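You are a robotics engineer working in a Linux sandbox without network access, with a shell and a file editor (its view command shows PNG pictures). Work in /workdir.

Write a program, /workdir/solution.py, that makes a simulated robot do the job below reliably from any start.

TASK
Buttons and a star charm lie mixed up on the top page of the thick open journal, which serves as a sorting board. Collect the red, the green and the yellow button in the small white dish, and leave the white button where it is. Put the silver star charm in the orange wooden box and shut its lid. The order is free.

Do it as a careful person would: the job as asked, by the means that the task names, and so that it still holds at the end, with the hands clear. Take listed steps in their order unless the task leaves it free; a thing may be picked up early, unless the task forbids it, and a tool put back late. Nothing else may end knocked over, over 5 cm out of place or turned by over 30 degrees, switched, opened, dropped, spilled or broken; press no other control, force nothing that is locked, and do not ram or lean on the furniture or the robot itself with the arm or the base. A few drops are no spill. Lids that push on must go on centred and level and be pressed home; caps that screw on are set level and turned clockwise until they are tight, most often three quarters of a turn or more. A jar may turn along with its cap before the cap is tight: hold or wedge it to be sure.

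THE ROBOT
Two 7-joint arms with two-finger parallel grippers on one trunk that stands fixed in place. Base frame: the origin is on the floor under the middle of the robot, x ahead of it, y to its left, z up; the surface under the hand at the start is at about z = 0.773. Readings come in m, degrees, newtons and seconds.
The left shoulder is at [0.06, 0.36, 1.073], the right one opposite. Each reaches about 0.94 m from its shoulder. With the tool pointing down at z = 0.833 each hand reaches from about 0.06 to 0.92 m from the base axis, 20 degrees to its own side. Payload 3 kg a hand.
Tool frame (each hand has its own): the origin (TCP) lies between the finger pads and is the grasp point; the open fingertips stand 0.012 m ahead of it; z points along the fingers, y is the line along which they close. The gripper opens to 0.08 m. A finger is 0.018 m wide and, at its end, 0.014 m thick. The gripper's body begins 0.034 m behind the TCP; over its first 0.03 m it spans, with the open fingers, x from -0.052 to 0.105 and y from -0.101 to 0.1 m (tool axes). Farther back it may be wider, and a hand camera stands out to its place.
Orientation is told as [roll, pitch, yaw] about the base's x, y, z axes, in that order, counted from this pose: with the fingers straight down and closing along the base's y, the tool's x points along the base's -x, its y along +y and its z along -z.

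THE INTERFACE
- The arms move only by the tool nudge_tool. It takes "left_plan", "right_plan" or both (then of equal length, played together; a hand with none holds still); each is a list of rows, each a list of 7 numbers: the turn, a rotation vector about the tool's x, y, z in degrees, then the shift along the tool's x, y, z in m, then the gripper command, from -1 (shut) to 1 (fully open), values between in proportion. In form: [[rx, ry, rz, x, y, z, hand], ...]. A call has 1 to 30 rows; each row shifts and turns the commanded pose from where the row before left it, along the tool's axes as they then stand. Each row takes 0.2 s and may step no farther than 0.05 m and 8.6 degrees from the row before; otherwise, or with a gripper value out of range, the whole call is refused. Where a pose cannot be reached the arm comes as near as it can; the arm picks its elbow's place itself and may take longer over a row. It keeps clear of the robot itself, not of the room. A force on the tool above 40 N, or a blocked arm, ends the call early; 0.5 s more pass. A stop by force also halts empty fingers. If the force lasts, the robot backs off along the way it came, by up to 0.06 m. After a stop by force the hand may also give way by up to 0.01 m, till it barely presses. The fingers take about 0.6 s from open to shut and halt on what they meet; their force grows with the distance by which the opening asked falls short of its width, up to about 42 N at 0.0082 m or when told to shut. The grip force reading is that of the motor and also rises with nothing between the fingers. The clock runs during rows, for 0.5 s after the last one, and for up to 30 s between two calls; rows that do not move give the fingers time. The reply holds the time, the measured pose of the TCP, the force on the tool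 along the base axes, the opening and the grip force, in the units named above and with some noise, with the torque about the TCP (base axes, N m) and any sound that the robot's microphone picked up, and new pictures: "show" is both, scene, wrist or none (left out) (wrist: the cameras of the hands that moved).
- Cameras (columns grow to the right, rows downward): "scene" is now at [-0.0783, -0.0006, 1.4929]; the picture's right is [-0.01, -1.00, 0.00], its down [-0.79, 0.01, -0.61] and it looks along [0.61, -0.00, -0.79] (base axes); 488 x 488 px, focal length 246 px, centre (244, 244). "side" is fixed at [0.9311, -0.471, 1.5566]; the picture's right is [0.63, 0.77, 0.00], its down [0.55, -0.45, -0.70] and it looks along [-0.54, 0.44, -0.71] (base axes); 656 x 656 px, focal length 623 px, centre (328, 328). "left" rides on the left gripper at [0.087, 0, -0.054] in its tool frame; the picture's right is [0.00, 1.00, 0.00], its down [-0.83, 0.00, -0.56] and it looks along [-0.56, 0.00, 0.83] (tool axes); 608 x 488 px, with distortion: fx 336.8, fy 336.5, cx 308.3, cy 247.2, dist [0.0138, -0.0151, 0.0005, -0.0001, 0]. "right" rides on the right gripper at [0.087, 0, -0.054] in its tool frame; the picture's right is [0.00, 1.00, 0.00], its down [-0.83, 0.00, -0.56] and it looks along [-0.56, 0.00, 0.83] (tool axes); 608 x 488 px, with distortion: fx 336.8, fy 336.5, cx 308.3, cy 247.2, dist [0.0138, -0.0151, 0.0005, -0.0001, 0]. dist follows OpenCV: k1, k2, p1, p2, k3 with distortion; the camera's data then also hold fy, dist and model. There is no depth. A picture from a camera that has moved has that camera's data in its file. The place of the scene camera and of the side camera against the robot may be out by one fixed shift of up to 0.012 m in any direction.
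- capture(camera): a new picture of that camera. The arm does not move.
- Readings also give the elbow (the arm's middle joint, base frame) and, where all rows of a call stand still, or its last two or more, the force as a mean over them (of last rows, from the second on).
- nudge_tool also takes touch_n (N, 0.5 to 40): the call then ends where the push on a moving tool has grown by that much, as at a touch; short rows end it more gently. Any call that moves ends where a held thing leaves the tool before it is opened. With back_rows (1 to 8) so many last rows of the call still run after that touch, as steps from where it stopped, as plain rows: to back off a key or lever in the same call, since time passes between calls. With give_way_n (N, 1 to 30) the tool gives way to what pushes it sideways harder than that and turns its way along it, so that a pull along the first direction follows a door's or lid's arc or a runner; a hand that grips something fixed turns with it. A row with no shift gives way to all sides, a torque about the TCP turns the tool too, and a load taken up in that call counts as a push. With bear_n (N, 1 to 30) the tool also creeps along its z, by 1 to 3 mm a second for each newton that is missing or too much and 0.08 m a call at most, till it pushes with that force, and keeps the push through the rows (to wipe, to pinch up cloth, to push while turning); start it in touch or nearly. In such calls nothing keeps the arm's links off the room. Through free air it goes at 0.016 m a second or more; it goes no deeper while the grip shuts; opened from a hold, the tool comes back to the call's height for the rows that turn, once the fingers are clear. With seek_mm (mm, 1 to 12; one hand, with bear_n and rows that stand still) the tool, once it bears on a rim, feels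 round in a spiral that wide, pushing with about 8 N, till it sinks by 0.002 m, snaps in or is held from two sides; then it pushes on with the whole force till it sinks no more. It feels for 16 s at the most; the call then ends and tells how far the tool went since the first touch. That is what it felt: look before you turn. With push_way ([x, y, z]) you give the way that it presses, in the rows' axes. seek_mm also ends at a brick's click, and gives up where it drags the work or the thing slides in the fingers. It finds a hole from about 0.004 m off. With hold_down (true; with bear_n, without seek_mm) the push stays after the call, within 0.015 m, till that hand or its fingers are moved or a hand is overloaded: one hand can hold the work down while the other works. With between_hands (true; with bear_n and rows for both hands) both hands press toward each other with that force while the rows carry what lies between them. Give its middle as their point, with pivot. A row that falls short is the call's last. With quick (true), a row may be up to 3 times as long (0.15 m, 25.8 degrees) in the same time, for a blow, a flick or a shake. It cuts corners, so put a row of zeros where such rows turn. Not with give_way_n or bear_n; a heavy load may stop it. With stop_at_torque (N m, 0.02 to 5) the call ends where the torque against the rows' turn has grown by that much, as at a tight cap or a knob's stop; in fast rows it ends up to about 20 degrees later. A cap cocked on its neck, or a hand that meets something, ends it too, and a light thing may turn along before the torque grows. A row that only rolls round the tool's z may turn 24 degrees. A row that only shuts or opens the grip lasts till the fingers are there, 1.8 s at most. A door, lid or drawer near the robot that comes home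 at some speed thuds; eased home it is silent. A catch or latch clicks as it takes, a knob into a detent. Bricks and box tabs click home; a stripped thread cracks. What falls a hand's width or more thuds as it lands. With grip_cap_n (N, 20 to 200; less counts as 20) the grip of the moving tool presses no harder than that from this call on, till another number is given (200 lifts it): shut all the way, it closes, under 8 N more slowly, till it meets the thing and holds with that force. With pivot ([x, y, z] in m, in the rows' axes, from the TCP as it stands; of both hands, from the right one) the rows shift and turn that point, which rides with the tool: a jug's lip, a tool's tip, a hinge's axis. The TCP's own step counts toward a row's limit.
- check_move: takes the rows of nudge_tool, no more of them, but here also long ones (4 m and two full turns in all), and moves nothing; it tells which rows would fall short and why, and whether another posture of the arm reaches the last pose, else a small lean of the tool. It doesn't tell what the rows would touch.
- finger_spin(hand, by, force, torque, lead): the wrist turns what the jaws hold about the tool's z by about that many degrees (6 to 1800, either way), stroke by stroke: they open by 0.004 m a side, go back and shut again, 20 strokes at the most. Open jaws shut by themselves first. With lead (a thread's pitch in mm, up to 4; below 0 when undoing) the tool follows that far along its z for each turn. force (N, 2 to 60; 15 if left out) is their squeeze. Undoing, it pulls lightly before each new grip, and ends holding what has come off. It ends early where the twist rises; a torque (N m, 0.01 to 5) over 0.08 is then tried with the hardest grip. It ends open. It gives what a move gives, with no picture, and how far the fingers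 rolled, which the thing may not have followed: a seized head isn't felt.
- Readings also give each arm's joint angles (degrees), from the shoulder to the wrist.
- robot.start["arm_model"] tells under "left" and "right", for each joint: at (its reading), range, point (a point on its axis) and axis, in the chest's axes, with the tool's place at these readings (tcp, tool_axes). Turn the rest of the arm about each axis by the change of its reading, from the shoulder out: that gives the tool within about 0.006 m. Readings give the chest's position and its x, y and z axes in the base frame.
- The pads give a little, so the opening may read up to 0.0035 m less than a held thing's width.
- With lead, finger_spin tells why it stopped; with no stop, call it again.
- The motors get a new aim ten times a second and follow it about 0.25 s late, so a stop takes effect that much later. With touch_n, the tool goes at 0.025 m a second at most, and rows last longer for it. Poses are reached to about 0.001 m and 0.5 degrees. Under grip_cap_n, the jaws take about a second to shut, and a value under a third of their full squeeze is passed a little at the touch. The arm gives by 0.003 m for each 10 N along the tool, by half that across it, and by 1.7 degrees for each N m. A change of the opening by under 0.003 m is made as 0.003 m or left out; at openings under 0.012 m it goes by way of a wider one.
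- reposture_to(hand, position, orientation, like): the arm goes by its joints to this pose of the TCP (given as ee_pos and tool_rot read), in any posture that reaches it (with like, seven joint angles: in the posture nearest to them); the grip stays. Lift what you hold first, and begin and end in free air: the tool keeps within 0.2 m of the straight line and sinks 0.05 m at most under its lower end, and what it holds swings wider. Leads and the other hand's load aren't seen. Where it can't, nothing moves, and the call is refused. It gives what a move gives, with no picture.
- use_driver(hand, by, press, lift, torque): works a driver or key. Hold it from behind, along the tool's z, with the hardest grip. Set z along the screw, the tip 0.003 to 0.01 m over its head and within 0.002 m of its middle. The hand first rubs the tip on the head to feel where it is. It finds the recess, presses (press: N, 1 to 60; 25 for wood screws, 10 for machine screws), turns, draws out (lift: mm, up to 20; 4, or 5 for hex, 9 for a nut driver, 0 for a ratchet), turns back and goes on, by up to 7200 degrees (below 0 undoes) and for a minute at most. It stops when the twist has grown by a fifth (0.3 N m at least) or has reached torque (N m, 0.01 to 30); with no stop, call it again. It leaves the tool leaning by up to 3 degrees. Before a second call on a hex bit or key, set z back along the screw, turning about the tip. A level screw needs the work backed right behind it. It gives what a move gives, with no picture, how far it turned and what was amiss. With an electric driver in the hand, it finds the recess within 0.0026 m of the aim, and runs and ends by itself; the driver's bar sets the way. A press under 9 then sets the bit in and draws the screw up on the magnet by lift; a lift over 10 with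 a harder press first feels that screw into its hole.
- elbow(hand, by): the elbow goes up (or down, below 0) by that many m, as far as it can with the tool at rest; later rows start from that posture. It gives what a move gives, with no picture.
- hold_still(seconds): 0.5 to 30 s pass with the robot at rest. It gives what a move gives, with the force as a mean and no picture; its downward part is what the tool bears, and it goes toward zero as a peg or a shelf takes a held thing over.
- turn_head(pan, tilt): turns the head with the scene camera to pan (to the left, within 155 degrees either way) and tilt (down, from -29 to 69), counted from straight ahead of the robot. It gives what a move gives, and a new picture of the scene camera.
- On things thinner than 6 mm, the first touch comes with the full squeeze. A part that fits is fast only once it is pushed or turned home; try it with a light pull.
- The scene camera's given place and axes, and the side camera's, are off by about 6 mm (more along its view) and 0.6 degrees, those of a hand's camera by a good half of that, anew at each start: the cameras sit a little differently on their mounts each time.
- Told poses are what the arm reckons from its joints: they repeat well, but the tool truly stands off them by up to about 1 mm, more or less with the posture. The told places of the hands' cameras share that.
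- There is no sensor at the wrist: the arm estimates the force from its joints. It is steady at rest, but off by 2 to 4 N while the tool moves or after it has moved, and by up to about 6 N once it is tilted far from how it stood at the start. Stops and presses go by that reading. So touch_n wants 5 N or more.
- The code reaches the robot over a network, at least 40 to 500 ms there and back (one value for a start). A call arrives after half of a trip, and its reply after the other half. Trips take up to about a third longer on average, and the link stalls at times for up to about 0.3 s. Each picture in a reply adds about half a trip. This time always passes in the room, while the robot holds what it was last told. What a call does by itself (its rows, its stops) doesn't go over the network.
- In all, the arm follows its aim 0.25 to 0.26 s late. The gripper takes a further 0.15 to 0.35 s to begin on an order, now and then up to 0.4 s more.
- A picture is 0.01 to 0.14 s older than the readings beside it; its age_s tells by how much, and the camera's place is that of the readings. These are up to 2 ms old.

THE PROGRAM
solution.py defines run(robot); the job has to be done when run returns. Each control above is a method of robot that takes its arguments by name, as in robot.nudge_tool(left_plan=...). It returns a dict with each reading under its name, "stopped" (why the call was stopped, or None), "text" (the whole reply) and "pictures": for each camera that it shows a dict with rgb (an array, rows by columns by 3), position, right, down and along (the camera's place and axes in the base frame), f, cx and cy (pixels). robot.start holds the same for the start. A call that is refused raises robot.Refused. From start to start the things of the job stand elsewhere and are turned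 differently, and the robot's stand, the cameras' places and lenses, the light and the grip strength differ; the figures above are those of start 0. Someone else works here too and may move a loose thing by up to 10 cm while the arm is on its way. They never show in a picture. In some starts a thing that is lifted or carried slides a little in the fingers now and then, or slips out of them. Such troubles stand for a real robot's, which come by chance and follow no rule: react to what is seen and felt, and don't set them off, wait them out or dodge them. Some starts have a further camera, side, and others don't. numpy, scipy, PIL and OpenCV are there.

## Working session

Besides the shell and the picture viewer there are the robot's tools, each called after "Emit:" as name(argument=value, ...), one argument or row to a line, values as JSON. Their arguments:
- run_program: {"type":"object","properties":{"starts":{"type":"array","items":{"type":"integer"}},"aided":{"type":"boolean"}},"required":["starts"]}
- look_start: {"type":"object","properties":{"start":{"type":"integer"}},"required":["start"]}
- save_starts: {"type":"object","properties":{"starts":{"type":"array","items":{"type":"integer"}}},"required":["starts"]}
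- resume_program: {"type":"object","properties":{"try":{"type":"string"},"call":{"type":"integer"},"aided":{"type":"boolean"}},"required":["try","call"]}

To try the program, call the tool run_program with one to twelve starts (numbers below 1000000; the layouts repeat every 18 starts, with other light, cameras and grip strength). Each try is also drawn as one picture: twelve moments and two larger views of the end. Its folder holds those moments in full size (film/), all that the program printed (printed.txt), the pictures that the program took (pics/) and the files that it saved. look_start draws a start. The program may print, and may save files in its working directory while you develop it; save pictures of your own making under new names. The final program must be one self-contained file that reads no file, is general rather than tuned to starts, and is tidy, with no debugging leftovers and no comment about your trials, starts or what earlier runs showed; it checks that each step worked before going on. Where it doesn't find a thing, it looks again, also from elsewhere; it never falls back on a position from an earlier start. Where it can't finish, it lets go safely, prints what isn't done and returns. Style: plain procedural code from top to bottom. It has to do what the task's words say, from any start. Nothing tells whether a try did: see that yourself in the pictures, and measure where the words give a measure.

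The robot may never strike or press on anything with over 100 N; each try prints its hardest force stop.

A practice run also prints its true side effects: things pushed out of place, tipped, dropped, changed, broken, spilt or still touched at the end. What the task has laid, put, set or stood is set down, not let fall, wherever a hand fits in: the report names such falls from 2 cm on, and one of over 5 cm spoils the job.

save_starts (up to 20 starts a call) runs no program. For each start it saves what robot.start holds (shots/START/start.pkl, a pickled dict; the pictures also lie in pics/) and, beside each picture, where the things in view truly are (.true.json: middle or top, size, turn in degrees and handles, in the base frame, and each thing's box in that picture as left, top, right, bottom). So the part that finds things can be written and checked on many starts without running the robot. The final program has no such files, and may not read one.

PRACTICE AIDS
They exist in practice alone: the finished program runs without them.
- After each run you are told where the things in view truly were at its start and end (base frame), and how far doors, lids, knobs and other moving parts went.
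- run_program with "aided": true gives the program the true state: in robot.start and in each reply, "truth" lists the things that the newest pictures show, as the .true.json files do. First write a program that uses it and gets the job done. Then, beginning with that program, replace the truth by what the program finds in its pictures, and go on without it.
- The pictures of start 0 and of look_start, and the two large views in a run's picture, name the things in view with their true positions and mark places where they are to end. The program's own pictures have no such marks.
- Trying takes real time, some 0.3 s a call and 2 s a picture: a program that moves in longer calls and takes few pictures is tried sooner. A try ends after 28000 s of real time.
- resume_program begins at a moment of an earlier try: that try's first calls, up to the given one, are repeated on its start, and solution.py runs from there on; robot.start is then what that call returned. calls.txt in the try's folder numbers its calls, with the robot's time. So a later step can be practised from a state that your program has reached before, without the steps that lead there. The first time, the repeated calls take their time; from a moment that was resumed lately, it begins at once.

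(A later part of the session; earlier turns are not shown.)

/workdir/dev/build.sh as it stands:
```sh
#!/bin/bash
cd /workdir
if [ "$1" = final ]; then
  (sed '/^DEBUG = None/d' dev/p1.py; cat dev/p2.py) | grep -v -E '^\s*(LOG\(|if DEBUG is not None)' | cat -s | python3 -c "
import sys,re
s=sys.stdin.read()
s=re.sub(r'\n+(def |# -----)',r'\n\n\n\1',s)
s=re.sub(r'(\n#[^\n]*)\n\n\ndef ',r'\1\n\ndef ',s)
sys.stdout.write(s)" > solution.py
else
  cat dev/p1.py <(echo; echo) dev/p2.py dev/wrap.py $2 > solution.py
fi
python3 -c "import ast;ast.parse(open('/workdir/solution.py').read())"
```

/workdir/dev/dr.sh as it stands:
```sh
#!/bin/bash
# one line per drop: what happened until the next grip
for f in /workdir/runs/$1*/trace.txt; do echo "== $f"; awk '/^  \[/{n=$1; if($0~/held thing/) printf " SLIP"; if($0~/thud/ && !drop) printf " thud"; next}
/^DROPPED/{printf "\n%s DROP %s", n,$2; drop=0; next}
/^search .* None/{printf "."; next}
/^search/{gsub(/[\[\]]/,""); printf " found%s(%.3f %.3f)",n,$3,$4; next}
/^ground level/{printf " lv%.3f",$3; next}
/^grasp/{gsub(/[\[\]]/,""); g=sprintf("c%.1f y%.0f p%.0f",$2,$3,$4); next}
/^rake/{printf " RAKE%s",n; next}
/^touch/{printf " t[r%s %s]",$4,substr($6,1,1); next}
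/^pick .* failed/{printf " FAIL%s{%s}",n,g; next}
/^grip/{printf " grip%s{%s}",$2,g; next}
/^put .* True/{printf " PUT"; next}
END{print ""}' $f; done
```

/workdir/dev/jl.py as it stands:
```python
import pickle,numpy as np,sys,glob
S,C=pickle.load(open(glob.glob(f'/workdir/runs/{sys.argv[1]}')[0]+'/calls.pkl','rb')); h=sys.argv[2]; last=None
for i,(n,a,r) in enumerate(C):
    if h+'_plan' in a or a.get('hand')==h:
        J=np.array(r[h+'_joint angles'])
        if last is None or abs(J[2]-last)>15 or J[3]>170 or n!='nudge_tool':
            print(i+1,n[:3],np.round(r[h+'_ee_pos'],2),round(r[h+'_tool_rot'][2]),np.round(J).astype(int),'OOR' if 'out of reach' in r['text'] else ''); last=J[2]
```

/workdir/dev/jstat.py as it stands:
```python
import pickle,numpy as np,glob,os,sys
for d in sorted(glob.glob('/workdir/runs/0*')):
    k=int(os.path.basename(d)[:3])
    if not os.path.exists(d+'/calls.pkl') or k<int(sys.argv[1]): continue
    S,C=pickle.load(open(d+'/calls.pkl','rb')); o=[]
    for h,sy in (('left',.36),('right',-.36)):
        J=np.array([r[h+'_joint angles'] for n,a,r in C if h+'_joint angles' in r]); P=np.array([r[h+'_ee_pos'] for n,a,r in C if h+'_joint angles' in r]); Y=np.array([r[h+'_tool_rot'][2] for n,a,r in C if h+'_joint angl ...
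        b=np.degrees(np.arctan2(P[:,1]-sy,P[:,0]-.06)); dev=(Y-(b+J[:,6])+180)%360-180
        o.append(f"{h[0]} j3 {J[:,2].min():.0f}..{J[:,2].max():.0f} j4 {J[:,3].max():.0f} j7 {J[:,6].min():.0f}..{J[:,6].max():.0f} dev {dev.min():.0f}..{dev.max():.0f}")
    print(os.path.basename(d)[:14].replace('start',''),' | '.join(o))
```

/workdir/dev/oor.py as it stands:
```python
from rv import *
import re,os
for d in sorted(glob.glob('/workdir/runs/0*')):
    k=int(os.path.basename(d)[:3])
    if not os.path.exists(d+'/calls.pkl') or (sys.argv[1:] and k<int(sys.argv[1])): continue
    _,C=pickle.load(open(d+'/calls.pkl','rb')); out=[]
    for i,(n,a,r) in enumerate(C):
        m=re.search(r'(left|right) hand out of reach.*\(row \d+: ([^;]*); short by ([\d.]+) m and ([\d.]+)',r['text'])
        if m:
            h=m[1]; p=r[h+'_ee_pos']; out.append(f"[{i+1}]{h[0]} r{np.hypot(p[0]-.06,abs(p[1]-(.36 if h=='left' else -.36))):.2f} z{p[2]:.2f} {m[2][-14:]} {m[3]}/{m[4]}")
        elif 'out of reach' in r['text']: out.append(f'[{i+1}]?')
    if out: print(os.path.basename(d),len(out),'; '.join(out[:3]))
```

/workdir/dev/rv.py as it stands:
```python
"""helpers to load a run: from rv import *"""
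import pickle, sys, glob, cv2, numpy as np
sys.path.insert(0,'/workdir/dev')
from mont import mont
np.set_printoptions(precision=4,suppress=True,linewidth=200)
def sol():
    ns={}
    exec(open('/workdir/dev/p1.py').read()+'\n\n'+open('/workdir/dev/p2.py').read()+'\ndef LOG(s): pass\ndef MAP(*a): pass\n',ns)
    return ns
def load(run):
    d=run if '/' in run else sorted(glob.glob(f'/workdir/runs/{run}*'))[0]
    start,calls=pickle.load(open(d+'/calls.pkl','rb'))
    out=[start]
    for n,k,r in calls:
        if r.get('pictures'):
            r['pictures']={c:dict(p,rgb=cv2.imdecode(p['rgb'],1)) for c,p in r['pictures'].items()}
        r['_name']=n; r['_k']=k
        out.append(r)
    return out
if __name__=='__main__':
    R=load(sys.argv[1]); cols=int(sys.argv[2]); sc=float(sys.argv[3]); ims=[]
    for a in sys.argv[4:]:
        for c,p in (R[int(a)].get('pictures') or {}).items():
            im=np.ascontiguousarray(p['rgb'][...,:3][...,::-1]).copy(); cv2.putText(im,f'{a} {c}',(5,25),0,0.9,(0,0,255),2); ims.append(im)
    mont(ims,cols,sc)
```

Emit:
run_program(
  starts=[54015,54016],
  aided=true,
)

```text
start 54015: the program ran to its end; ended at 367 s after 148 calls; force stops 0; side effects: none; picture: runs/027_start54015/film.png
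truly, at the start (base frame, m): star charm middle [0.62, -0.012, 0.824], turned -90.0 degrees; wooden trinket box middle [0.393, 0.257, 0.774], turned 79.0 degrees; trinket box lid middle [0.344, 0.267, 0.821], turned to 110.0 degrees (shut 0.0, open 110.0); button middle [0.617, -0.074, 0.824], turned -90.0 degrees; trinket dish middle [0.381, -0.204, 0.773], turned 69.0 degrees; button middle [0.674, -0.058, 0.824], turned -90.0 degrees; button middle [0.732, -0.042, 0.824], turned -90.0 degrees; seahorse chipboard shape middle [0.56, -0.151, 0.775], turned -90.0 degrees; lighthouse chipboard shape middle [0.562, -0.18, 0.775], turned -90.0 degrees; sailing boat chipboard shape middle [0.548, -0.217, 0.775], turned -90.0 degrees; kelp chipboard shape middle [0.55, -0.261, 0.775], turned -90.0 degrees; first journal insert middle [0.664, -0.023, 0.817], turned to -0.0 degrees (shut 0.0, open 180.0); jellyfish chipboard shape middle [0.655, -0.158, 0.775], turned -90.0 degrees; second journal insert middle [0.666, -0.024, 0.806], turned to -0.0 degrees (shut 0.0, open 175.0); chipboard backing board middle [0.667, -0.202, 0.773], turned -90.0 degrees; third journal insert middle [0.668, -0.026, 0.794], turned to -0.0 degrees (shut 0.0, open 160.0)
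truly, at the end (base frame, m): star charm middle [0.407, 0.254, 0.765], turned 151.0 degrees; wooden trinket box middle [0.393, 0.257, 0.774], turned 79.0 degrees; trinket box lid middle [0.393, 0.257, 0.791], turned to -0.0 degrees (shut 0.0, open 110.0); button middle [0.368, -0.216, 0.766], turned -111.0 degrees; trinket dish middle [0.381, -0.204, 0.773], turned 69.0 degrees; button middle [0.389, -0.21, 0.766], turned 180.0 degrees; button middle [0.374, -0.193, 0.766], turned 163.0 degrees; glue cap middle [0.662, -0.46, 0.935], turned 162.0 degrees; blank hang tag middle [0.535, 0.48, 0.761], turned -88.0 degrees; kelp sticker middle [0.543, -0.404, 0.774], its own corners [[0.529, -0.375, 0.774], [0.529, -0.432, 0.774], [0.557, -0.432, 0.774], [0.557, -0.375, 0.774]], 100% lying open; eraser middle [0.52, 0.35, 0.766], turned -70.0 degrees; star charm middle [0.406, 0.285, 0.765], turned 128.0 degrees; fair winds sticker middle [0.576, -0.404, 0.774], its own corners [[0.564, -0.375, 0.774], [0.563, -0.432, 0.774], [0.588, -0.432, 0.774], [0.588, -0.375, 0.774]], 100% lying open; glue bottle middle [0.662, -0.46, 0.858], turned 162.0 degrees; bone folder middle [0.55, -0.621, 0.776], turned -78.0 degrees; starfish sticker middle [0.571, -0.342, 0.774], its own corners [[0.551, -0.316, 0.774], [0.551, -0.368, 0.774], [0.601, -0.368, 0.774], [0.601, -0.316, 0.774]], 100% lying open
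truly, parts that move: trinket box lid turns from 0 (shut) to 110 (open) degrees: 110 at the start, -0 to 110 on the way, -0 at the end; first journal insert turns from 0 (shut) to 180 (open) degrees: -0 at the start, -0 to -0 on the way, 0 at the end; second journal insert turns from 0 (shut) to 175 (open) degrees: -0 at the start, -0 to -0 on the way, -0 at the end; third journal insert turns from 0 (shut) to 160 (open) degrees: -0 at the start, -0 to -0 on the way, -0 at the end; journal cover turns from 0 (shut) to 190 (open) degrees: 190 at the start, 190 to 190 on the way, 190 at the end
Done.

start 54016: the program ran to its end; ended at 485 s after 204 calls; force stops 1, the hardest at 40 N; side effects: none; picture: runs/027_start54016/film.png
truly, at the start (base frame, m): star charm middle [0.72, 0.038, 0.824], turned -90.0 degrees; wooden trinket box middle [0.422, 0.343, 0.774], turned 81.0 degrees; trinket box lid middle [0.373, 0.351, 0.821], turned to 110.0 degrees (shut 0.0, open 110.0); button middle [0.717, -0.024, 0.824], turned -90.0 degrees; trinket dish middle [0.386, -0.088, 0.773], turned -8.0 degrees; button middle [0.774, -0.008, 0.824], turned -90.0 degrees; button middle [0.832, 0.008, 0.824], turned -90.0 degrees; eraser middle [0.62, 0.4, 0.766], turned -70.0 degrees; bone folder middle [0.65, -0.57, 0.776], turned -78.0 degrees; star charm middle [0.434, 0.371, 0.765], turned 130.0 degrees; blank hang tag middle [0.635, 0.53, 0.761], turned -88.0 degrees; blank hang tag middle [0.715, 0.53, 0.761], turned -94.0 degrees; kelp sticker middle [0.643, -0.354, 0.774], its own corners [[0.629, -0.325, 0.774], [0.629, -0.382, 0.774], [0.657, -0.382, 0.774], [0.657, -0.325, 0.774]], 100% lying open; fair winds sticker middle [0.676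, -0.354, 0.774], its own corners [[0.664, -0.325, 0.774], [0.664, -0.382, 0.774], [0.688, -0.382, 0.774], [0.688, -0.325, 0.774]], 100% lying open; blank hang tag middle [0.79, 0.53, 0.761], turned -87.0 degrees; glue bottle middle [0.762, -0.41, 0.858], turned 162.0 degrees
truly, at the end (base frame, m): star charm middle [0.44, 0.342, 0.765], turned 117.0 degrees; wooden trinket box middle [0.422, 0.343, 0.774], turned 81.0 degrees; trinket box lid middle [0.422, 0.343, 0.791], turned to -0.0 degrees (shut 0.0, open 110.0); button middle [0.377, -0.077, 0.766], turned -98.0 degrees; trinket dish middle [0.386, -0.087, 0.773], turned -9.0 degrees; button middle [0.396, -0.087, 0.768], turned -87.0 degrees; button middle [0.376, -0.098, 0.768], turned -96.0 degrees; star charm middle [0.434, 0.371, 0.765], turned 130.0 degrees; eraser middle [0.62, 0.4, 0.766], turned -70.0 degrees; blank hang tag middle [0.635, 0.53, 0.761], turned -88.0 degrees; bone folder middle [0.65, -0.57, 0.776], turned -78.0 degrees; glue cap middle [0.762, -0.41, 0.935], turned 162.0 degrees; kelp sticker middle [0.643, -0.354, 0.774], its own corners [[0.629, -0.325, 0.774], [0.629, -0.382, 0.774], [0.657, -0.382, 0.774], [0.657, -0.325, 0.774]], 100% lying open; fair winds sticker middle [0.676, -0.354, 0.774], its own corners [[0.664, -0.325, 0.774], [0.664, -0.382, 0.774], [0.688, -0.382, 0.774], [0.688, -0.325, 0.774]], 100% lying open
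truly, parts that move: trinket box lid turns from 0 (shut) to 110 (open) degrees: 110 at the start, -0 to 110 on the way, -0 at the end; stapler arm turns from 0 (shut) to 7 (open) degrees: -0 at the start, -0 to -0 on the way, -0 at the end; first journal insert turns from 0 (shut) to 180 (open) degrees: -0 at the start, -0 to 5.8 on the way, -0 at the end; second journal insert turns from 0 (shut) to 175 (open) degrees: -0 at the start, -0 to -0 on the way, -0 at the end; third journal insert turns from 0 (shut) to 160 (open) degrees: -0 at the start, -0 to -0 on the way, -0 at the end; journal cover turns from 0 (shut) to 190 (open) degrees: 190 at the start, 190 to 190 on the way, 190 at the end
Done.
```

```bash
cd /workdir; dev/dr.sh 027; cd dev; python3 oor.py 27; python3 jstat.py 27 | cut -c1-120; grep -n -E 'repos|limit|^lid' ../runs/027*/trace.txt | cut -c9-210; python3 jl.py 027_start54016 left | head -30
```

```text
== /workdir/runs/027_start54015/trace.txt
 found[5](0.618 -0.018) t[r0.4 F] grip0.0205{c0.9 y-109 p0} thud
[14] DROP star.. found[18](0.521 0.103) lv0.775 RAKE[21] FAIL[26]{c11.6 y-181 p24} found[31](0.564 0.183) lv0.774 t[r-0.8 T] t[r0.2 T] t[r0.0 T] grip0.0205{c1.6 y-70 p-9} PUT found[56](0.391 0.258) thud found[61](0.617 -0.075) t[r0.6 T] grip0.0205{c0.7 y-218 p0}
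[70] DROP red found[72](0.543 -0.119) lv0.773 t[r1.3 T] grip0.0205{c2.6 y61 p-9} PUT found[89](0.674 -0.059) t[r1.2 T] grip0.0205{c0.7 y68 p0}
[98] DROP green found[100](0.555 -0.113) lv0.774 t[r-0.7 T] grip0.0205{c2.8 y61 p-9} PUT found[119](0.731 -0.043) t[r1.5 T] grip0.0205{c1.0 y72 p0}
[128] DROP yellow found[130](0.525 -0.134) lv0.774 t[r1.1 F] grip0.0205{c2.7 y18 p0} PUT
== /workdir/runs/027_start54016/trace.txt
 found[4](0.720 0.037) t[r-0.0 T] grip0.0204{c0.8 y-72 p0}
[14] DROP star.... found[22](0.633 0.122) lv0.774 RAKE[25] thud FAIL[30]{c14.2 y-174 p27} found[32](0.620 0.124) lv0.773 t[r0.1 F] grip0.0205{c5.9 y9 p-15} PUT found[52](0.420 0.343) thud found[57](0.716 -0.018) t[r0.7 T] grip0.0202{c0.8 y58 p0}
[66] DROP red found[68](0.557 -0.063) lv0.767 t[r6.5 F] FAIL[79]{c4.1 y3 p0} found[81](0.586 -0.049) lv0.767 t[r6.2 F] t[r-0.2 F] grip0.0021{c4.6 y29 p0} FAIL[93]{c4.6 y29 p0} found[95](0.579 -0.042) lv0.759 RAKE[98] FAIL[104]{c5.7 y-27 p-6}. found[107](0.552 -0.038) lv0.760 t[r-0.3 T] grip0.0204{c1.2 y-39 p0} PUT found[125](0.774 -0.007) t[r1.1 T] grip0.0204{c1.3 y-78 p-6}
[134] DROP green found[136](0.575 -0.041) lv0.761 FAIL[144]{c2.6 y-27 p0} found[146](0.578 -0.040) lv0.761 t[r-0.3 T] grip0.0204{c4.5 y-0 p-12} PUT found[163](0.832 0.008) t[r0.4 T] grip0.0204{c3.5 y-24 p-18}
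[172] DROP yellow found[174](0.590 -0.048) lv0.774 RAKE[177] FAIL[182]{c5.4 y29 p-9}. found[185](0.573 -0.041) lv0.761 t[r-1.2 F] grip0.0204{c5.2 y-1 p-9} PUT
027_54015 l j3 -25..144 j4 172 j7 -188..110 dev -19..31 | r j3 -21..27 j4 164 j7 -53..106 dev -177..171
027_54016 l j3 -38..70 j4 172 j7 -204..115 dev -61..27 | r j3 -3..24 j4 155 j7 -28..10 dev -31..57
027_start54015/trace.txt:59:  [30] repos right n0 t95.3 [0.3692, -0.4795, 1.0745] [-0.4, 0.0, 0.0] w0.0802   
027_start54015/trace.txt:110:lid box [  0.3909   0.2578   0.76   168.8354 110.    ] was [  0.3914   0.2567   0.7611 168.7066 110.    ]
027_start54015/trace.txt:115:lid touched True rise -1.5
027_start54016/trace.txt:108:lid box [  0.4205   0.343    0.76   170.984  110.    ] was [  0.4208   0.3428   0.7601 170.9068 110.    ]
027_start54016/trace.txt:113:lid touched True rise -0.4
027_start54016/trace.txt:189:  [93] nudge left n1 t249.4 [0.5842, -0.0521, 0.7867] [-0.1, 0.0, 29.3] w0.0021   stopped in row 1 (left hand): the force on the tool passed its limit at 40 N (the readings
1 nud [0.42 0.22 1.12] 0 [  4 -22  13 132   9  84  14] 
15 nud [0.42 0.34 0.9 ] 171 [ -24  -14   29  162   14   31 -196] 
17 nud [0.45 0.33 0.98] -39 [-50 -34  56 153  35  54 -61] 
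33 nud [0.69 0.09 0.98] -26 [ -4  42  39  77 -25  82  11] 
38 nud [0.62 0.13 0.82] 10 [ -1  33  22 120 -50  24  72] 
43 nud [0.43 0.33 0.9 ] -175 [ -32  -13   40  160   16   30 -181] 
47 nud [0.43 0.34 0.78] 171 [ -24   16   19  157  -34    9 -162] 
50 nud [0.39 0.35 0.89] 172 [ -30  -19   39  168   24   30 -203] 
54 nud [0.33 0.36 0.85] 171 [ -31  -16   37  172   19   34 -201] 
57 nud [0.77 0.05 0.98] -24 [ 14  52  18  54 -15  76   6] 
106 nud [ 0.58 -0.04  0.98] 174 [   5   29   38   98  -20   60 -136] 
107 nud [ 0.48 -0.04  0.98] -1 [ 27  12  17 118  -5  51  46] 
153 nud [ 0.58 -0.04  0.78] 0 [ 37  40   1 108 -21  23  56] 
184 nud [ 0.6  -0.05  0.98] -136 [ 13  30  28  95 -16  60 -90] 
185 nud [ 0.5  -0.05  0.98] 0 [ 31  15  13 114  -4  52  46] 
204 nud [0.37 0.48 1.07] 0 [ 22 -50 -38 153 -29  72   5] 
```

```bash
cd /workdir/dev; cp p1.py p1_v7.py; cp p2.py p2_v7.py; python3 - <<'E'
import pickle,numpy as np
S,C=pickle.load(open('/workdir/runs/027_start54015/calls.pkl','rb'))
for i in range(26,32):
    n,a,r=C[i]; print(i+1,n,r['t'],r['left_ee_pos'],r['left_tool_rot'],r['left_joint angles'])
print([l for l in C[29][2]['text'].split('\n') if not l.startswith(('left_','right_','chest'))])
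E
cd ..; dev/build.sh dev
```

```text
27 nudge_tool 85.7 [0.4697, 0.1013, 0.8421] [0.0, 23.9, -167.7] [-87.4, -24.2, 125.9, 149.5, -5.1, 1.7, -119.1]
28 nudge_tool 87.1 [0.4692, 0.1019, 0.9798] [0.1, 23.8, -167.6] [-27.5, -18.4, 64.2, 149.2, -3.7, 23.3, -126.5]
29 nudge_tool 92.2 [0.5178, 0.0534, 1.0733] [0.2, 0.1, -33.5] [-62.3, -27.6, 87.1, 116.0, 29.6, 68.4, -20.9]
30 reposture_to 95.3 [0.5178, 0.053, 1.0731] [0.1, 0.0, -33.4] [8.6, 0.6, 25.4, 117.6, -0.4, 61.9, 0.7]
31 nudge_tool 97.2 [0.5141, 0.1123, 0.9805] [0.1, 0.0, -33.4] [6.1, 1.6, 22.5, 131.1, -0.9, 47.3, -4.1]
32 nudge_tool 101.3 [0.5967, 0.1164, 0.9802] [0.0, 12.1, -64.0] [6.7, 18.9, 21.7, 106.8, -15.3, 66.3, -28.6]
['t: 95.3', 'head pan, tilt: [9.1, 46.6]']
```

Emit:
run_program(
  starts=[72001,72008,72009,72011,72012,72014,72015,72017],
)

```text
start 72001: the program ran to its end; ended at 336 s after 112 calls; force stops 0; side effects: none; picture: runs/028_start72001/film.png
truly, at the start (base frame, m): star charm middle [0.62, -0.012, 0.824], turned -90.0 degrees; wooden trinket box middle [0.294, 0.159, 0.774], turned 138.0 degrees; trinket box lid middle [0.26, 0.122, 0.821], turned to 110.0 degrees (shut 0.0, open 110.0); button middle [0.617, -0.074, 0.824], turned -90.0 degrees; trinket dish middle [0.349, -0.025, 0.773], turned -139.0 degrees; button middle [0.674, -0.058, 0.824], turned -90.0 degrees; button middle [0.732, -0.042, 0.824], turned -90.0 degrees; seahorse chipboard shape middle [0.56, -0.151, 0.775], turned -90.0 degrees; lighthouse chipboard shape middle [0.562, -0.18, 0.775], turned -90.0 degrees; sailing boat chipboard shape middle [0.548, -0.217, 0.775], turned -90.0 degrees; first journal insert middle [0.664, -0.023, 0.817], turned to -0.0 degrees (shut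 0.0, open 180.0); jellyfish chipboard shape middle [0.655, -0.158, 0.775], turned -90.0 degrees; kelp chipboard shape middle [0.55, -0.261, 0.775], turned -90.0 degrees; second journal insert middle [0.666, -0.024, 0.806], turned to -0.0 degrees (shut 0.0, open 175.0); eraser middle [0.52, 0.35, 0.766], turned -70.0 degrees; chipboard backing board middle [0.667, -0.202, 0.773], turned -90.0 degrees
truly, at the end (base frame, m): star charm middle [0.298, 0.169, 0.765], turned 102.0 degrees; wooden trinket box middle [0.294, 0.159, 0.774], turned 138.0 degrees; trinket box lid middle [0.294, 0.159, 0.791], turned to -0.0 degrees (shut 0.0, open 110.0); button middle [0.345, -0.038, 0.766], turned -87.0 degrees; trinket dish middle [0.349, -0.026, 0.773], turned -139.0 degrees; button middle [0.344, -0.01, 0.766], turned -97.0 degrees; button middle [0.363, -0.024, 0.766], turned -144.0 degrees; glue cap middle [0.662, -0.46, 0.935], turned 162.0 degrees; blank hang tag middle [0.535, 0.48, 0.761], turned -88.0 degrees; kelp sticker middle [0.543, -0.404, 0.774], its own corners [[0.529, -0.375, 0.774], [0.529, -0.432, 0.774], [0.557, -0.432, 0.774], [0.557, -0.375, 0.774]], 100% lying open; eraser middle [0.52, 0.35, 0.766], turned -70.0 degrees; fair winds sticker middle [0.576, -0.404, 0.774], its own corners [[0.564, -0.375, 0.774], [0.563, -0.432, 0.774], [0.588, -0.432, 0.774], [0.588, -0.375, 0.774]], 100% lying open; glue bottle middle [0.662, -0.46, 0.858], turned 162.0 degrees; bone folder middle [0.55, -0.621, 0.776], turned -78.0 degrees; starfish sticker middle [0.571, -0.342, 0.774], its own corners [[0.551, -0.316, 0.774], [0.551, -0.368, 0.774], [0.601, -0.368, 0.774], [0.601, -0.316, 0.774]], 100% lying open; blank hang tag middle [0.615, 0.48, 0.761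], turned -94.0 degrees
truly, parts that move: trinket box lid turns from 0 (shut) to 110 (open) degrees: 110 at the start, -0 to 110 on the way, -0 at the end; first journal insert turns from 0 (shut) to 180 (open) degrees: -0 at the start, -0 to -0 on the way, 0 at the end; second journal insert turns from 0 (shut) to 175 (open) degrees: -0 at the start, -0 to -0 on the way, -0 at the end; third journal insert turns from 0 (shut) to 160 (open) degrees: -0 at the start, -0 to -0 on the way, -0 at the end; journal cover turns from 0 (shut) to 190 (open) degrees: 190 at the start, 190 to 190 on the way, 190 at the end
Done.

start 72008: the program ran to its end; ended at 164 s after 66 calls; force stops 0; side effects: none; picture: runs/028_start72008/film.png
truly, at the start (base frame, m): star charm middle [0.62, -0.012, 0.824], turned -90.0 degrees; wooden trinket box middle [0.37, 0.118, 0.774], turned 20.0 degrees; trinket box lid middle [0.353, 0.165, 0.821], turned to 110.0 degrees (shut 0.0, open 110.0); button middle [0.617, -0.074, 0.824], turned -90.0 degrees; trinket dish middle [0.367, -0.142, 0.773], turned -119.0 degrees; button middle [0.674, -0.058, 0.824], turned -90.0 degrees; button middle [0.732, -0.042, 0.824], turned -90.0 degrees; eraser middle [0.52, 0.35, 0.766], turned -70.0 degrees; sailing boat chipboard shape middle [0.548, -0.217, 0.775], turned -90.0 degrees; kelp chipboard shape middle [0.55, -0.261, 0.775], turned -90.0 degrees; lighthouse chipboard shape middle [0.562, -0.18, 0.775], turned -90.0 degrees; seahorse chipboard shape middle [0.56, -0.151, 0.775], turned -90.0 degrees; glue cap middle [0.662, -0.46, 0.935], turned 162.0 degrees; starfish sticker middle [0.571, -0.342, 0.774], its own corners [[0.551, -0.316, 0.774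], [0.551, -0.368, 0.774], [0.601, -0.368, 0.774], [0.601, -0.316, 0.774]], 100% lying open; journal cover middle [0.636, 0.09, 0.81], turned to 190.0 degrees (shut 0.0, open 190.0); blank hang tag middle [0.535, 0.48, 0.761], turned -88.0 degrees
truly, at the end (base frame, m): star charm middle [0.375, 0.109, 0.765], turned 56.0 degrees; wooden trinket box middle [0.37, 0.118, 0.774], turned 20.0 degrees; trinket box lid middle [0.37, 0.118, 0.791], turned to -0.0 degrees (shut 0.0, open 110.0); button middle [0.362, -0.155, 0.766], turned -88.0 degrees; trinket dish middle [0.367, -0.142, 0.773], turned -119.0 degrees; button middle [0.359, -0.13, 0.766], turned -39.0 degrees; button middle [0.38, -0.143, 0.766], turned -57.0 degrees; glue cap middle [0.662, -0.46, 0.935], turned 162.0 degrees; blank hang tag middle [0.535, 0.48, 0.761], turned -88.0 degrees; kelp sticker middle [0.543, -0.404, 0.774], its own corners [[0.529, -0.375, 0.774], [0.529, -0.432, 0.774], [0.557, -0.432, 0.774], [0.557, -0.375, 0.774]], 100% lying open; eraser middle [0.52, 0.35, 0.766], turned -70.0 degrees; fair winds sticker middle [0.576, -0.404, 0.774], its own corners [[0.564, -0.375, 0.774], [0.563, -0.432, 0.774], [0.588, -0.432, 0.774], [0.588, -0.375, 0.774]], 100% lying open; glue bottle middle [0.662, -0.46, 0.858], turned 162.0 degrees; bone folder middle [0.55, -0.621, 0.776], turned -78.0 degrees; starfish sticker middle [0.571, -0.342, 0.774], its own corners [[0.551, -0.316, 0.774], [0.551, -0.368, 0.774], [0.601, -0.368, 0.774], [0.601, -0.316, 0.774]], 100% lying open; blank hang tag middle [0.615, 0.48, 0.761], turned -94.0 degrees
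truly, parts that move: trinket box lid turns from 0 (shut) to 110 (open) degrees: 110 at the start, -0 to 110 on the way, -0 at the end; journal cover turns from 0 (shut) to 190 (open) degrees: 190 at the start, 190 to 190 on the way, 190 at the end; first journal insert turns from 0 (shut) to 180 (open) degrees: -0 at the start, -0 to -0 on the way, 0 at the end; second journal insert turns from 0 (shut) to 175 (open) degrees: -0 at the start, -0 to -0 on the way, -0 at the end; third journal insert turns from 0 (shut) to 160 (open) degrees: -0 at the start, -0 to -0 on the way, -0 at the end
Done.

start 72009: the program ran to its end; ended at 186 s after 74 calls; force stops 0; side effects: none; picture: runs/028_start72009/film.png
truly, at the start (base frame, m): star charm middle [0.72, -0.012, 0.824], turned -90.0 degrees; wooden trinket box middle [0.438, 0.276, 0.774], turned -5.0 degrees; trinket box lid middle [0.442, 0.326, 0.821], turned to 110.0 degrees (shut 0.0, open 110.0); button middle [0.717, -0.074, 0.824], turned -90.0 degrees; trinket dish middle [0.475, -0.198, 0.773], turned -144.0 degrees; button middle [0.774, -0.058, 0.824], turned -90.0 degrees; button middle [0.832, -0.042, 0.824], turned -90.0 degrees; star charm middle [0.467, 0.266, 0.765], turned 44.0 degrees; star charm middle [0.41, 0.27, 0.765], turned 4.0 degrees; eraser middle [0.62, 0.35, 0.766], turned -70.0 degrees; sailing boat chipboard shape middle [0.648, -0.217, 0.775], turned -90.0 degrees; seahorse chipboard shape middle [0.66, -0.151, 0.775], turned -90.0 degrees; lighthouse chipboard shape middle [0.662, -0.18, 0.775], turned -90.0 degrees; kelp chipboard shape middle [0.65, -0.261, 0.775], turned -90.0 degrees; starfish sticker middle [0.671, -0.342, 0.774],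 its own corners [[0.651, -0.316, 0.774], [0.651, -0.368, 0.774], [0.701, -0.368, 0.774], [0.701, -0.317, 0.774]], 100% lying open; blank hang tag middle [0.635, 0.48, 0.761], turned -88.0 degrees
truly, at the end (base frame, m): star charm middle [0.438, 0.263, 0.765], turned -75.0 degrees; wooden trinket box middle [0.438, 0.276, 0.774], turned -5.0 degrees; trinket box lid middle [0.438, 0.276, 0.791], turned to -0.0 degrees (shut 0.0, open 110.0); button middle [0.469, -0.21, 0.766], turned -92.0 degrees; trinket dish middle [0.476, -0.196, 0.773], turned -145.0 degrees; button middle [0.47, -0.185, 0.766], turned -47.0 degrees; button middle [0.485, -0.196, 0.768], turned -128.0 degrees; star charm middle [0.41, 0.27, 0.765], turned 4.0 degrees; star charm middle [0.467, 0.266, 0.765], turned 44.0 degrees; blank hang tag middle [0.635, 0.48, 0.761], turned -88.0 degrees; kelp sticker middle [0.643, -0.404, 0.774], its own corners [[0.629, -0.375, 0.774], [0.629, -0.432, 0.774], [0.657, -0.432, 0.774], [0.657, -0.375, 0.774]], 100% lying open; eraser middle [0.62, 0.35, 0.766], turned -70.0 degrees; glue cap middle [0.762, -0.46, 0.935], turned 162.0 degrees; fair winds sticker middle [0.676, -0.404, 0.774], its own corners [[0.664, -0.375, 0.774], [0.663, -0.432, 0.774], [0.688, -0.432, 0.774], [0.688, -0.375, 0.774]], 100% lying open; bone folder middle [0.65, -0.621, 0.776], turned -78.0 degrees; starfish sticker middle [0.671, -0.342, 0.774], its own corners [[0.651, -0.316, 0.774], [0.651, -0.368, 0.774], [0.701, -0.368, 0.774], [0.701, -0.317, 0.774]], 100% lying open
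truly, parts that move: trinket box lid turns from 0 (shut) to 110 (open) degrees: 110 at the start, -0 to 110 on the way, -0 at the end; first journal insert turns from 0 (shut) to 180 (open) degrees: -0 at the start, -0 to -0 on the way, 0 at the end; second journal insert turns from 0 (shut) to 175 (open) degrees: -0 at the start, -0 to -0 on the way, -0 at the end; third journal insert turns from 0 (shut) to 160 (open) degrees: -0 at the start, -0 to -0 on the way, -0 at the end; journal cover turns from 0 (shut) to 190 (open) degrees: 190 at the start, 190 to 190 on the way, 190 at the end
Done.

start 72011: the program ran to its end; ended at 528 s after 154 calls; force stops 0; side effects: none; picture: runs/028_start72011/film.png
truly, at the start (base frame, m): star charm middle [0.62, -0.012, 0.824], turned -90.0 degrees; wooden trinket box middle [0.39, 0.306, 0.774], turned 131.0 degrees; trinket box lid middle [0.352, 0.273, 0.821], turned to 110.0 degrees (shut 0.0, open 110.0); button middle [0.617, -0.074, 0.824], turned -90.0 degrees; trinket dish middle [0.45, -0.041, 0.773], turned 170.0 degrees; button middle [0.674, -0.058, 0.824], turned -90.0 degrees; button middle [0.732, -0.042, 0.824], turned -90.0 degrees; seahorse chipboard shape middle [0.56, -0.151, 0.775], turned -90.0 degrees; first journal insert middle [0.664, -0.023, 0.817], turned to -0.0 degrees (shut 0.0, open 180.0); lighthouse chipboard shape middle [0.562, -0.18, 0.775], turned -90.0 degrees; second journal insert middle [0.666, -0.024, 0.806], turned to -0.0 degrees (shut 0.0, open 175.0); sailing boat chipboard shape middle [0.548, -0.217, 0.775], turned -90.0 degrees; third journal insert middle [0.668, -0.026, 0.794], turned to -0.0 degrees (shut 0.0, open 160.0); button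 middle [0.697, 0.01, 0.824], turned -90.0 degrees; journal cover middle [0.636, 0.09, 0.81], turned to 190.0 degrees (shut 0.0, open 190.0); journal middle [0.66, -0.027, 0.78], turned -90.0 degrees
truly, at the end (base frame, m): star charm middle [0.398, 0.31, 0.765], turned -11.0 degrees; wooden trinket box middle [0.39, 0.306, 0.774], turned 131.0 degrees; trinket box lid middle [0.39, 0.306, 0.791], turned to -0.0 degrees (shut 0.0, open 110.0); button middle [0.438, -0.031, 0.766], turned -91.0 degrees; trinket dish middle [0.45, -0.041, 0.773], turned 170.0 degrees; button middle [0.449, -0.056, 0.766], turned -132.0 degrees; button middle [0.461, -0.036, 0.766], turned -31.0 degrees; glue cap middle [0.662, -0.46, 0.935], turned 162.0 degrees; star charm middle [0.376, 0.333, 0.765], turned -180.0 degrees; blank hang tag middle [0.535, 0.48, 0.761], turned -88.0 degrees; kelp sticker middle [0.543, -0.404, 0.774], its own corners [[0.529, -0.375, 0.774], [0.529, -0.432, 0.774], [0.557, -0.432, 0.774], [0.557, -0.375, 0.774]], 100% lying open; star charm middle [0.414, 0.29, 0.765], turned 140.0 degrees; eraser middle [0.52, 0.35, 0.766], turned -70.0 degrees; fair winds sticker middle [0.576, -0.404, 0.774], its own corners [[0.564, -0.375, 0.774], [0.563, -0.432, 0.774], [0.588, -0.432, 0.774], [0.588, -0.375, 0.774]], 100% lying open; glue bottle middle [0.662, -0.46, 0.858], turned 162.0 degrees; bone folder middle [0.55, -0.621, 0.776], turned -78.0 degrees
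truly, parts that move: trinket box lid turns from 0 (shut) to 110 (open) degrees: 110 at the start, -0 to 110 on the way, -0 at the end; first journal insert turns from 0 (shut) to 180 (open) degrees: -0 at the start, -0 to 12.5 on the way, 0 at the end; second journal insert turns from 0 (shut) to 175 (open) degrees: -0 at the start, -0 to -0 on the way, -0 at the end; third journal insert turns from 0 (shut) to 160 (open) degrees: -0 at the start, -0 to -0 on the way, -0 at the end; journal cover turns from 0 (shut) to 190 (open) degrees: 190 at the start, 190 to 190 on the way, 190 at the end
Done.

start 72012: the program ran to its end; ended at 189 s after 65 calls; force stops 0; side effects: none; picture: runs/028_start72012/film.png
truly, at the start (base frame, m): star charm middle [0.62, -0.062, 0.824], turned -90.0 degrees; wooden trinket box middle [0.341, 0.131, 0.774], turned -31.0 degrees; trinket box lid middle [0.366, 0.174, 0.821], turned to 110.0 degrees (shut 0.0, open 110.0); button middle [0.617, -0.124, 0.824], turned -90.0 degrees; trinket dish middle [0.306, -0.127, 0.773], turned 115.0 degrees; button middle [0.674, -0.108, 0.824], turned -90.0 degrees; button middle [0.732, -0.092, 0.824], turned -90.0 degrees; eraser middle [0.52, 0.3, 0.766], turned -70.0 degrees; blank hang tag middle [0.615, 0.43, 0.761], turned -94.0 degrees; blank hang tag middle [0.69, 0.43, 0.761], turned -87.0 degrees; blank hang tag middle [0.535, 0.43, 0.761], turned -88.0 degrees; ink pad lid middle [0.8, 0.33, 0.777], turned -90.0 degrees; seahorse chipboard shape middle [0.56, -0.201, 0.775], turned -90.0 degrees; lighthouse chipboard shape middle [0.562, -0.23, 0.775], turned -90.0 degrees; ink pad middle [0.8, 0.33, 0.769], turned -90.0 degrees; sailing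 boat chipboard shape middle [0.548, -0.267, 0.775], turned -90.0 degrees
truly, at the end (base frame, m): star charm middle [0.338, 0.124, 0.765], turned 5.0 degrees; wooden trinket box middle [0.341, 0.131, 0.774], turned -31.0 degrees; trinket box lid middle [0.341, 0.131, 0.791], turned to -0.0 degrees (shut 0.0, open 110.0); button middle [0.298, -0.138, 0.766], turned -95.0 degrees; trinket dish middle [0.306, -0.127, 0.773], turned 115.0 degrees; button middle [0.299, -0.116, 0.766], turned -57.0 degrees; button middle [0.322, -0.129, 0.766], turned -56.0 degrees; glue cap middle [0.662, -0.51, 0.935], turned 162.0 degrees; kelp sticker middle [0.543, -0.454, 0.774], its own corners [[0.529, -0.425, 0.774], [0.529, -0.482, 0.774], [0.557, -0.482, 0.774], [0.557, -0.425, 0.774]], 100% lying open; blank hang tag middle [0.535, 0.43, 0.761], turned -88.0 degrees; fair winds sticker middle [0.576, -0.454, 0.774], its own corners [[0.564, -0.425, 0.774], [0.564, -0.482, 0.774], [0.588, -0.482, 0.774], [0.588, -0.425, 0.774]], 100% lying open; starfish sticker middle [0.571, -0.392, 0.774], its own corners [[0.551, -0.366, 0.774], [0.551, -0.418, 0.774], [0.601, -0.418, 0.774], [0.601, -0.366, 0.774]], 100% lying open; glue bottle middle [0.662, -0.51, 0.858], turned 162.0 degrees; eraser middle [0.52, 0.3, 0.766], turned -70.0 degrees; kelp chipboard shape middle [0.55, -0.31, 0.775], turned -90.0 degrees; herring sticker middle [0.62, -0.455, 0.774], its own corners [[0.596, -0.427, 0.774], [0.596, -0.482, 0.774], [0.644, -0.482, 0.774], [0.644, -0.427, 0.774]], 100% lying open
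truly, parts that move: trinket box lid turns from 0 (shut) to 110 (open) degrees: 110 at the start, -0 to 110 on the way, -0 at the end; first journal insert turns from 0 (shut) to 180 (open) degrees: -0 at the start, -0 to -0 on the way, 0 at the end; second journal insert turns from 0 (shut) to 175 (open) degrees: -0 at the start, -0 to -0 on the way, -0 at the end; third journal insert turns from 0 (shut) to 160 (open) degrees: -0 at the start, -0 to -0 on the way, -0 at the end; journal cover turns from 0 (shut) to 190 (open) degrees: 190 at the start, 190 to 190 on the way, 190 at the end
Done.

start 72014: the program ran to its end; ended at 179 s after 66 calls; force stops 0; side effects: none; picture: runs/028_start72014/film.png
truly, at the start (base frame, m): star charm middle [0.72, -0.062, 0.824], turned -90.0 degrees; wooden trinket box middle [0.416, -0.116, 0.774], turned 27.0 degrees; trinket box lid middle [0.393, -0.071, 0.821], turned to 110.0 degrees (shut 0.0, open 110.0); button middle [0.717, -0.124, 0.824], turned -90.0 degrees; trinket dish middle [0.485, -0.272, 0.773], turned 26.0 degrees; button middle [0.774, -0.108, 0.824], turned -90.0 degrees; button middle [0.832, -0.092, 0.824], turned -90.0 degrees; kelp chipboard shape middle [0.65, -0.311, 0.775], turned -90.0 degrees; sailing boat chipboard shape middle [0.648, -0.267, 0.775], turned -90.0 degrees; starfish sticker middle [0.671, -0.392, 0.774], its own corners [[0.651, -0.366, 0.774], [0.651, -0.418, 0.774], [0.701, -0.418, 0.774], [0.701, -0.367, 0.774]], 100% lying open; kelp sticker middle [0.643, -0.454, 0.774], its own corners [[0.629, -0.425, 0.774], [0.629, -0.482, 0.774], [0.657, -0.482, 0.774], [0.657, -0.425, 0.774]], 100% lying open; lighthouse chipboard shape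 middle [0.662, -0.23, 0.775], turned -90.0 degrees; glue cap middle [0.762, -0.51, 0.935], turned 162.0 degrees; fair winds sticker middle [0.676, -0.454, 0.774], its own corners [[0.663, -0.425, 0.774], [0.663, -0.482, 0.774], [0.688, -0.482, 0.774], [0.688, -0.425, 0.774]], 100% lying open; seahorse chipboard shape middle [0.66, -0.201, 0.775], turned -90.0 degrees; star charm middle [0.395, -0.136, 0.765], turned 36.0 degrees
truly, at the end (base frame, m): star charm middle [0.42, -0.123, 0.765], turned 63.0 degrees; wooden trinket box middle [0.416, -0.116, 0.774], turned 27.0 degrees; trinket box lid middle [0.416, -0.116, 0.791], turned to -0.0 degrees (shut 0.0, open 110.0); button middle [0.477, -0.285, 0.766], turned -90.0 degrees; trinket dish middle [0.484, -0.272, 0.773], turned 27.0 degrees; button middle [0.476, -0.262, 0.766], turned -38.0 degrees; button middle [0.494, -0.271, 0.768], turned -58.0 degrees; kelp sticker middle [0.643, -0.454, 0.774], its own corners [[0.629, -0.425, 0.774], [0.629, -0.482, 0.774], [0.657, -0.482, 0.774], [0.657, -0.425, 0.774]], 100% lying open; blank hang tag middle [0.635, 0.43, 0.761], turned -88.0 degrees; glue cap middle [0.762, -0.51, 0.935], turned 162.0 degrees; fair winds sticker middle [0.676, -0.454, 0.774], its own corners [[0.663, -0.425, 0.774], [0.663, -0.482, 0.774], [0.688, -0.482, 0.774], [0.688, -0.425, 0.774]], 100% lying open; starfish sticker middle [0.671, -0.392, 0.774], its own corners [[0.651, -0.366, 0.774], [0.651, -0.418, 0.774], [0.701, -0.418, 0.774], [0.701, -0.367, 0.774]], 100% lying open; eraser middle [0.62, 0.3, 0.766], turned -70.0 degrees; kelp chipboard shape middle [0.65, -0.311, 0.775], turned -90.0 degrees
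truly, parts that move: trinket box lid turns from 0 (shut) to 110 (open) degrees: 110 at the start, -0 to 110 on the way, -0 at the end; first journal insert turns from 0 (shut) to 180 (open) degrees: -0 at the start, -0 to -0 on the way, 0 at the end; second journal insert turns from 0 (shut) to 175 (open) degrees: -0 at the start, -0 to -0 on the way, -0 at the end; third journal insert turns from 0 (shut) to 160 (open) degrees: -0 at the start, -0 to -0 on the way, -0 at the end; journal cover turns from 0 (shut) to 190 (open) degrees: 190 at the start, 190 to 190 on the way, 190 at the end
Done.

start 72015: the program ran to its end; ended at 603 s after 193 calls; force stops 1, the hardest at 40 N; side effects: none; picture: runs/028_start72015/film.png
truly, at the start (base frame, m): star charm middle [0.62, -0.012, 0.824], turned -90.0 degrees; wooden trinket box middle [0.393, 0.257, 0.774], turned 79.0 degrees; trinket box lid middle [0.344, 0.267, 0.821], turned to 110.0 degrees (shut 0.0, open 110.0); button middle [0.617, -0.074, 0.824], turned -90.0 degrees; trinket dish middle [0.381, -0.204, 0.773], turned 69.0 degrees; button middle [0.674, -0.058, 0.824], turned -90.0 degrees; button middle [0.732, -0.042, 0.824], turned -90.0 degrees; first journal insert middle [0.664, -0.023, 0.817], turned to -0.0 degrees (shut 0.0, open 180.0); jellyfish chipboard shape middle [0.655, -0.158, 0.775], turned -90.0 degrees; striped paper square middle [0.722, -0.181, 0.777], its own corners [[0.696, -0.168, 0.777], [0.71, -0.207, 0.777], [0.748, -0.194, 0.777], [0.735, -0.155, 0.777]], 100% lying open; second journal insert middle [0.666, -0.023, 0.806], turned to -0.0 degrees (shut 0.0, open 175.0); octopus paper square middle [0.724, -0.18, 0.776], its own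 corners [[0.71, -0.155, 0.776], [0.699, -0.194, 0.776], [0.738, -0.205, 0.776], [0.75, -0.166, 0.776]], 100% lying open; chipboard backing board middle [0.667, -0.202, 0.773], turned -90.0 degrees; button middle [0.697, 0.01, 0.824], turned -90.0 degrees; third journal insert middle [0.668, -0.026, 0.794], turned to -0.0 degrees (shut 0.0, open 160.0); jellyfish page middle [0.701, -0.24, 0.775], its own corners [[0.624, -0.113, 0.775], [0.608, -0.355, 0.774], [0.774, -0.368, 0.774], [0.796, -0.124, 0.775]], 100% lying open
truly, at the end (base frame, m): star charm middle [0.411, 0.253, 0.765], turned -29.0 degrees; wooden trinket box middle [0.393, 0.257, 0.774], turned 79.0 degrees; trinket box lid middle [0.393, 0.257, 0.791], turned to -0.0 degrees (shut 0.0, open 110.0); button middle [0.368, -0.214, 0.766], turned -107.0 degrees; trinket dish middle [0.381, -0.204, 0.773], turned 69.0 degrees; button middle [0.39, -0.211, 0.766], turned -157.0 degrees; button middle [0.376, -0.19, 0.766], turned 178.0 degrees; glue cap middle [0.662, -0.46, 0.935], turned 162.0 degrees; blank hang tag middle [0.535, 0.48, 0.761], turned -88.0 degrees; kelp sticker middle [0.543, -0.404, 0.774], its own corners [[0.529, -0.375, 0.774], [0.529, -0.432, 0.774], [0.557, -0.432, 0.774], [0.557, -0.375, 0.774]], 100% lying open; eraser middle [0.52, 0.35, 0.766], turned -70.0 degrees; star charm middle [0.406, 0.285, 0.765], turned 128.0 degrees; fair winds sticker middle [0.576, -0.404, 0.774], its own corners [[0.564, -0.375, 0.774], [0.564, -0.432, 0.774], [0.588, -0.432, 0.774], [0.588, -0.375, 0.774]], 100% lying open; glue bottle middle [0.662, -0.46, 0.858], turned 162.0 degrees; bone folder middle [0.55, -0.62, 0.776], turned -78.0 degrees; starfish sticker middle [0.571, -0.342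, 0.774], its own corners [[0.551, -0.316, 0.774], [0.551, -0.368, 0.774], [0.601, -0.368, 0.774], [0.601, -0.316, 0.774]], 100% lying open
truly, parts that move: trinket box lid turns from 0 (shut) to 110 (open) degrees: 110 at the start, -0 to 110 on the way, -0 at the end; first journal insert turns from 0 (shut) to 180 (open) degrees: -0 at the start, -0 to 12.5 on the way, 0 at the end; second journal insert turns from 0 (shut) to 175 (open) degrees: -0 at the start, -0 to -0 on the way, -0 at the end; third journal insert turns from 0 (shut) to 160 (open) degrees: -0 at the start, -0 to -0 on the way, -0 at the end; journal cover turns from 0 (shut) to 190 (open) degrees: 190 at the start, 190 to 190 on the way, 190 at the end
Done.

start 72017: the program ran to its end; ended at 154 s after 62 calls; force stops 0; side effects: none; picture: runs/028_start72017/film.png
truly, at the start (base frame, m): star charm middle [0.67, 0.038, 0.824], turned -90.0 degrees; wooden trinket box middle [0.415, 0.366, 0.774], turned 143.0 degrees; trinket box lid middle [0.385, 0.326, 0.821], turned to 110.0 degrees (shut 0.0, open 110.0); button middle [0.667, -0.024, 0.824], turned -90.0 degrees; trinket dish middle [0.388, -0.27, 0.773], turned -141.0 degrees; button middle [0.724, -0.008, 0.824], turned -90.0 degrees; button middle [0.782, 0.008, 0.824], turned -90.0 degrees; star charm middle [0.442, 0.355, 0.765], turned 152.0 degrees; star charm middle [0.396, 0.39, 0.765], turned -168.0 degrees; eraser middle [0.57, 0.4, 0.766], turned -70.0 degrees; blank hang tag middle [0.585, 0.53, 0.761], turned -88.0 degrees; seahorse chipboard shape middle [0.61, -0.101, 0.775], turned -90.0 degrees; lighthouse chipboard shape middle [0.612, -0.13, 0.775], turned -90.0 degrees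; blank hang tag middle [0.665, 0.53, 0.761], turned -94.0 degrees; sailing boat chipboard shape middle [0.598, -0.167, 0.775], turned -90.0 degrees; journal cover middle [0.686, 0.14, 0.81], turned to 190.0 degrees (shut 0.0, open 190.0)
truly, at the end (base frame, m): star charm middle [0.422, 0.377, 0.765], turned 179.0 degrees; wooden trinket box middle [0.415, 0.366, 0.774], turned 143.0 degrees; trinket box lid middle [0.415, 0.366, 0.791], turned to -0.0 degrees (shut 0.0, open 110.0); button middle [0.384, -0.282, 0.766], turned -92.0 degrees; trinket dish middle [0.388, -0.27, 0.773], turned -141.0 degrees; button middle [0.389, -0.255, 0.766], turned -90.0 degrees; button middle [0.395, -0.273, 0.769], turned -86.0 degrees; star charm middle [0.396, 0.39, 0.765], turned -168.0 degrees; glue cap middle [0.712, -0.41, 0.935], turned 162.0 degrees; eraser middle [0.57, 0.4, 0.766], turned -70.0 degrees; blank hang tag middle [0.585, 0.53, 0.761], turned -88.0 degrees; bone folder middle [0.6, -0.571, 0.776], turned -78.0 degrees; kelp sticker middle [0.593, -0.354, 0.774], its own corners [[0.579, -0.325, 0.774], [0.579, -0.382, 0.774], [0.607, -0.382, 0.774], [0.607, -0.325, 0.774]], 100% lying open; fair winds sticker middle [0.626, -0.354, 0.774], its own corners [[0.614, -0.325, 0.774], [0.614, -0.382, 0.774], [0.638, -0.382, 0.774], [0.638, -0.325, 0.774]], 100% lying open; glue bottle middle [0.712, -0.41, 0.858], turned 162.0 degrees; starfish sticker middle [0.621, -0.292, 0.774], its own corners [[0.601, -0.266, 0.774], [0.601, -0.318, 0.774], [0.651, -0.318, 0.774], [0.651, -0.266, 0.774]], 100% lying open
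truly, parts that move: trinket box lid turns from 0 (shut) to 110 (open) degrees: 110 at the start, -0 to 110 on the way, -0 at the end; journal cover turns from 0 (shut) to 190 (open) degrees: 190 at the start, 190 to 190 on the way, 190 at the end; first journal insert turns from 0 (shut) to 180 (open) degrees: -0 at the start, -0 to -0 on the way, 0 at the end; second journal insert turns from 0 (shut) to 175 (open) degrees: -0 at the start, -0 to -0 on the way, -0 at the end; third journal insert turns from 0 (shut) to 160 (open) degrees: -0 at the start, -0 to -0 on the way, -0 at the end
Done.
```

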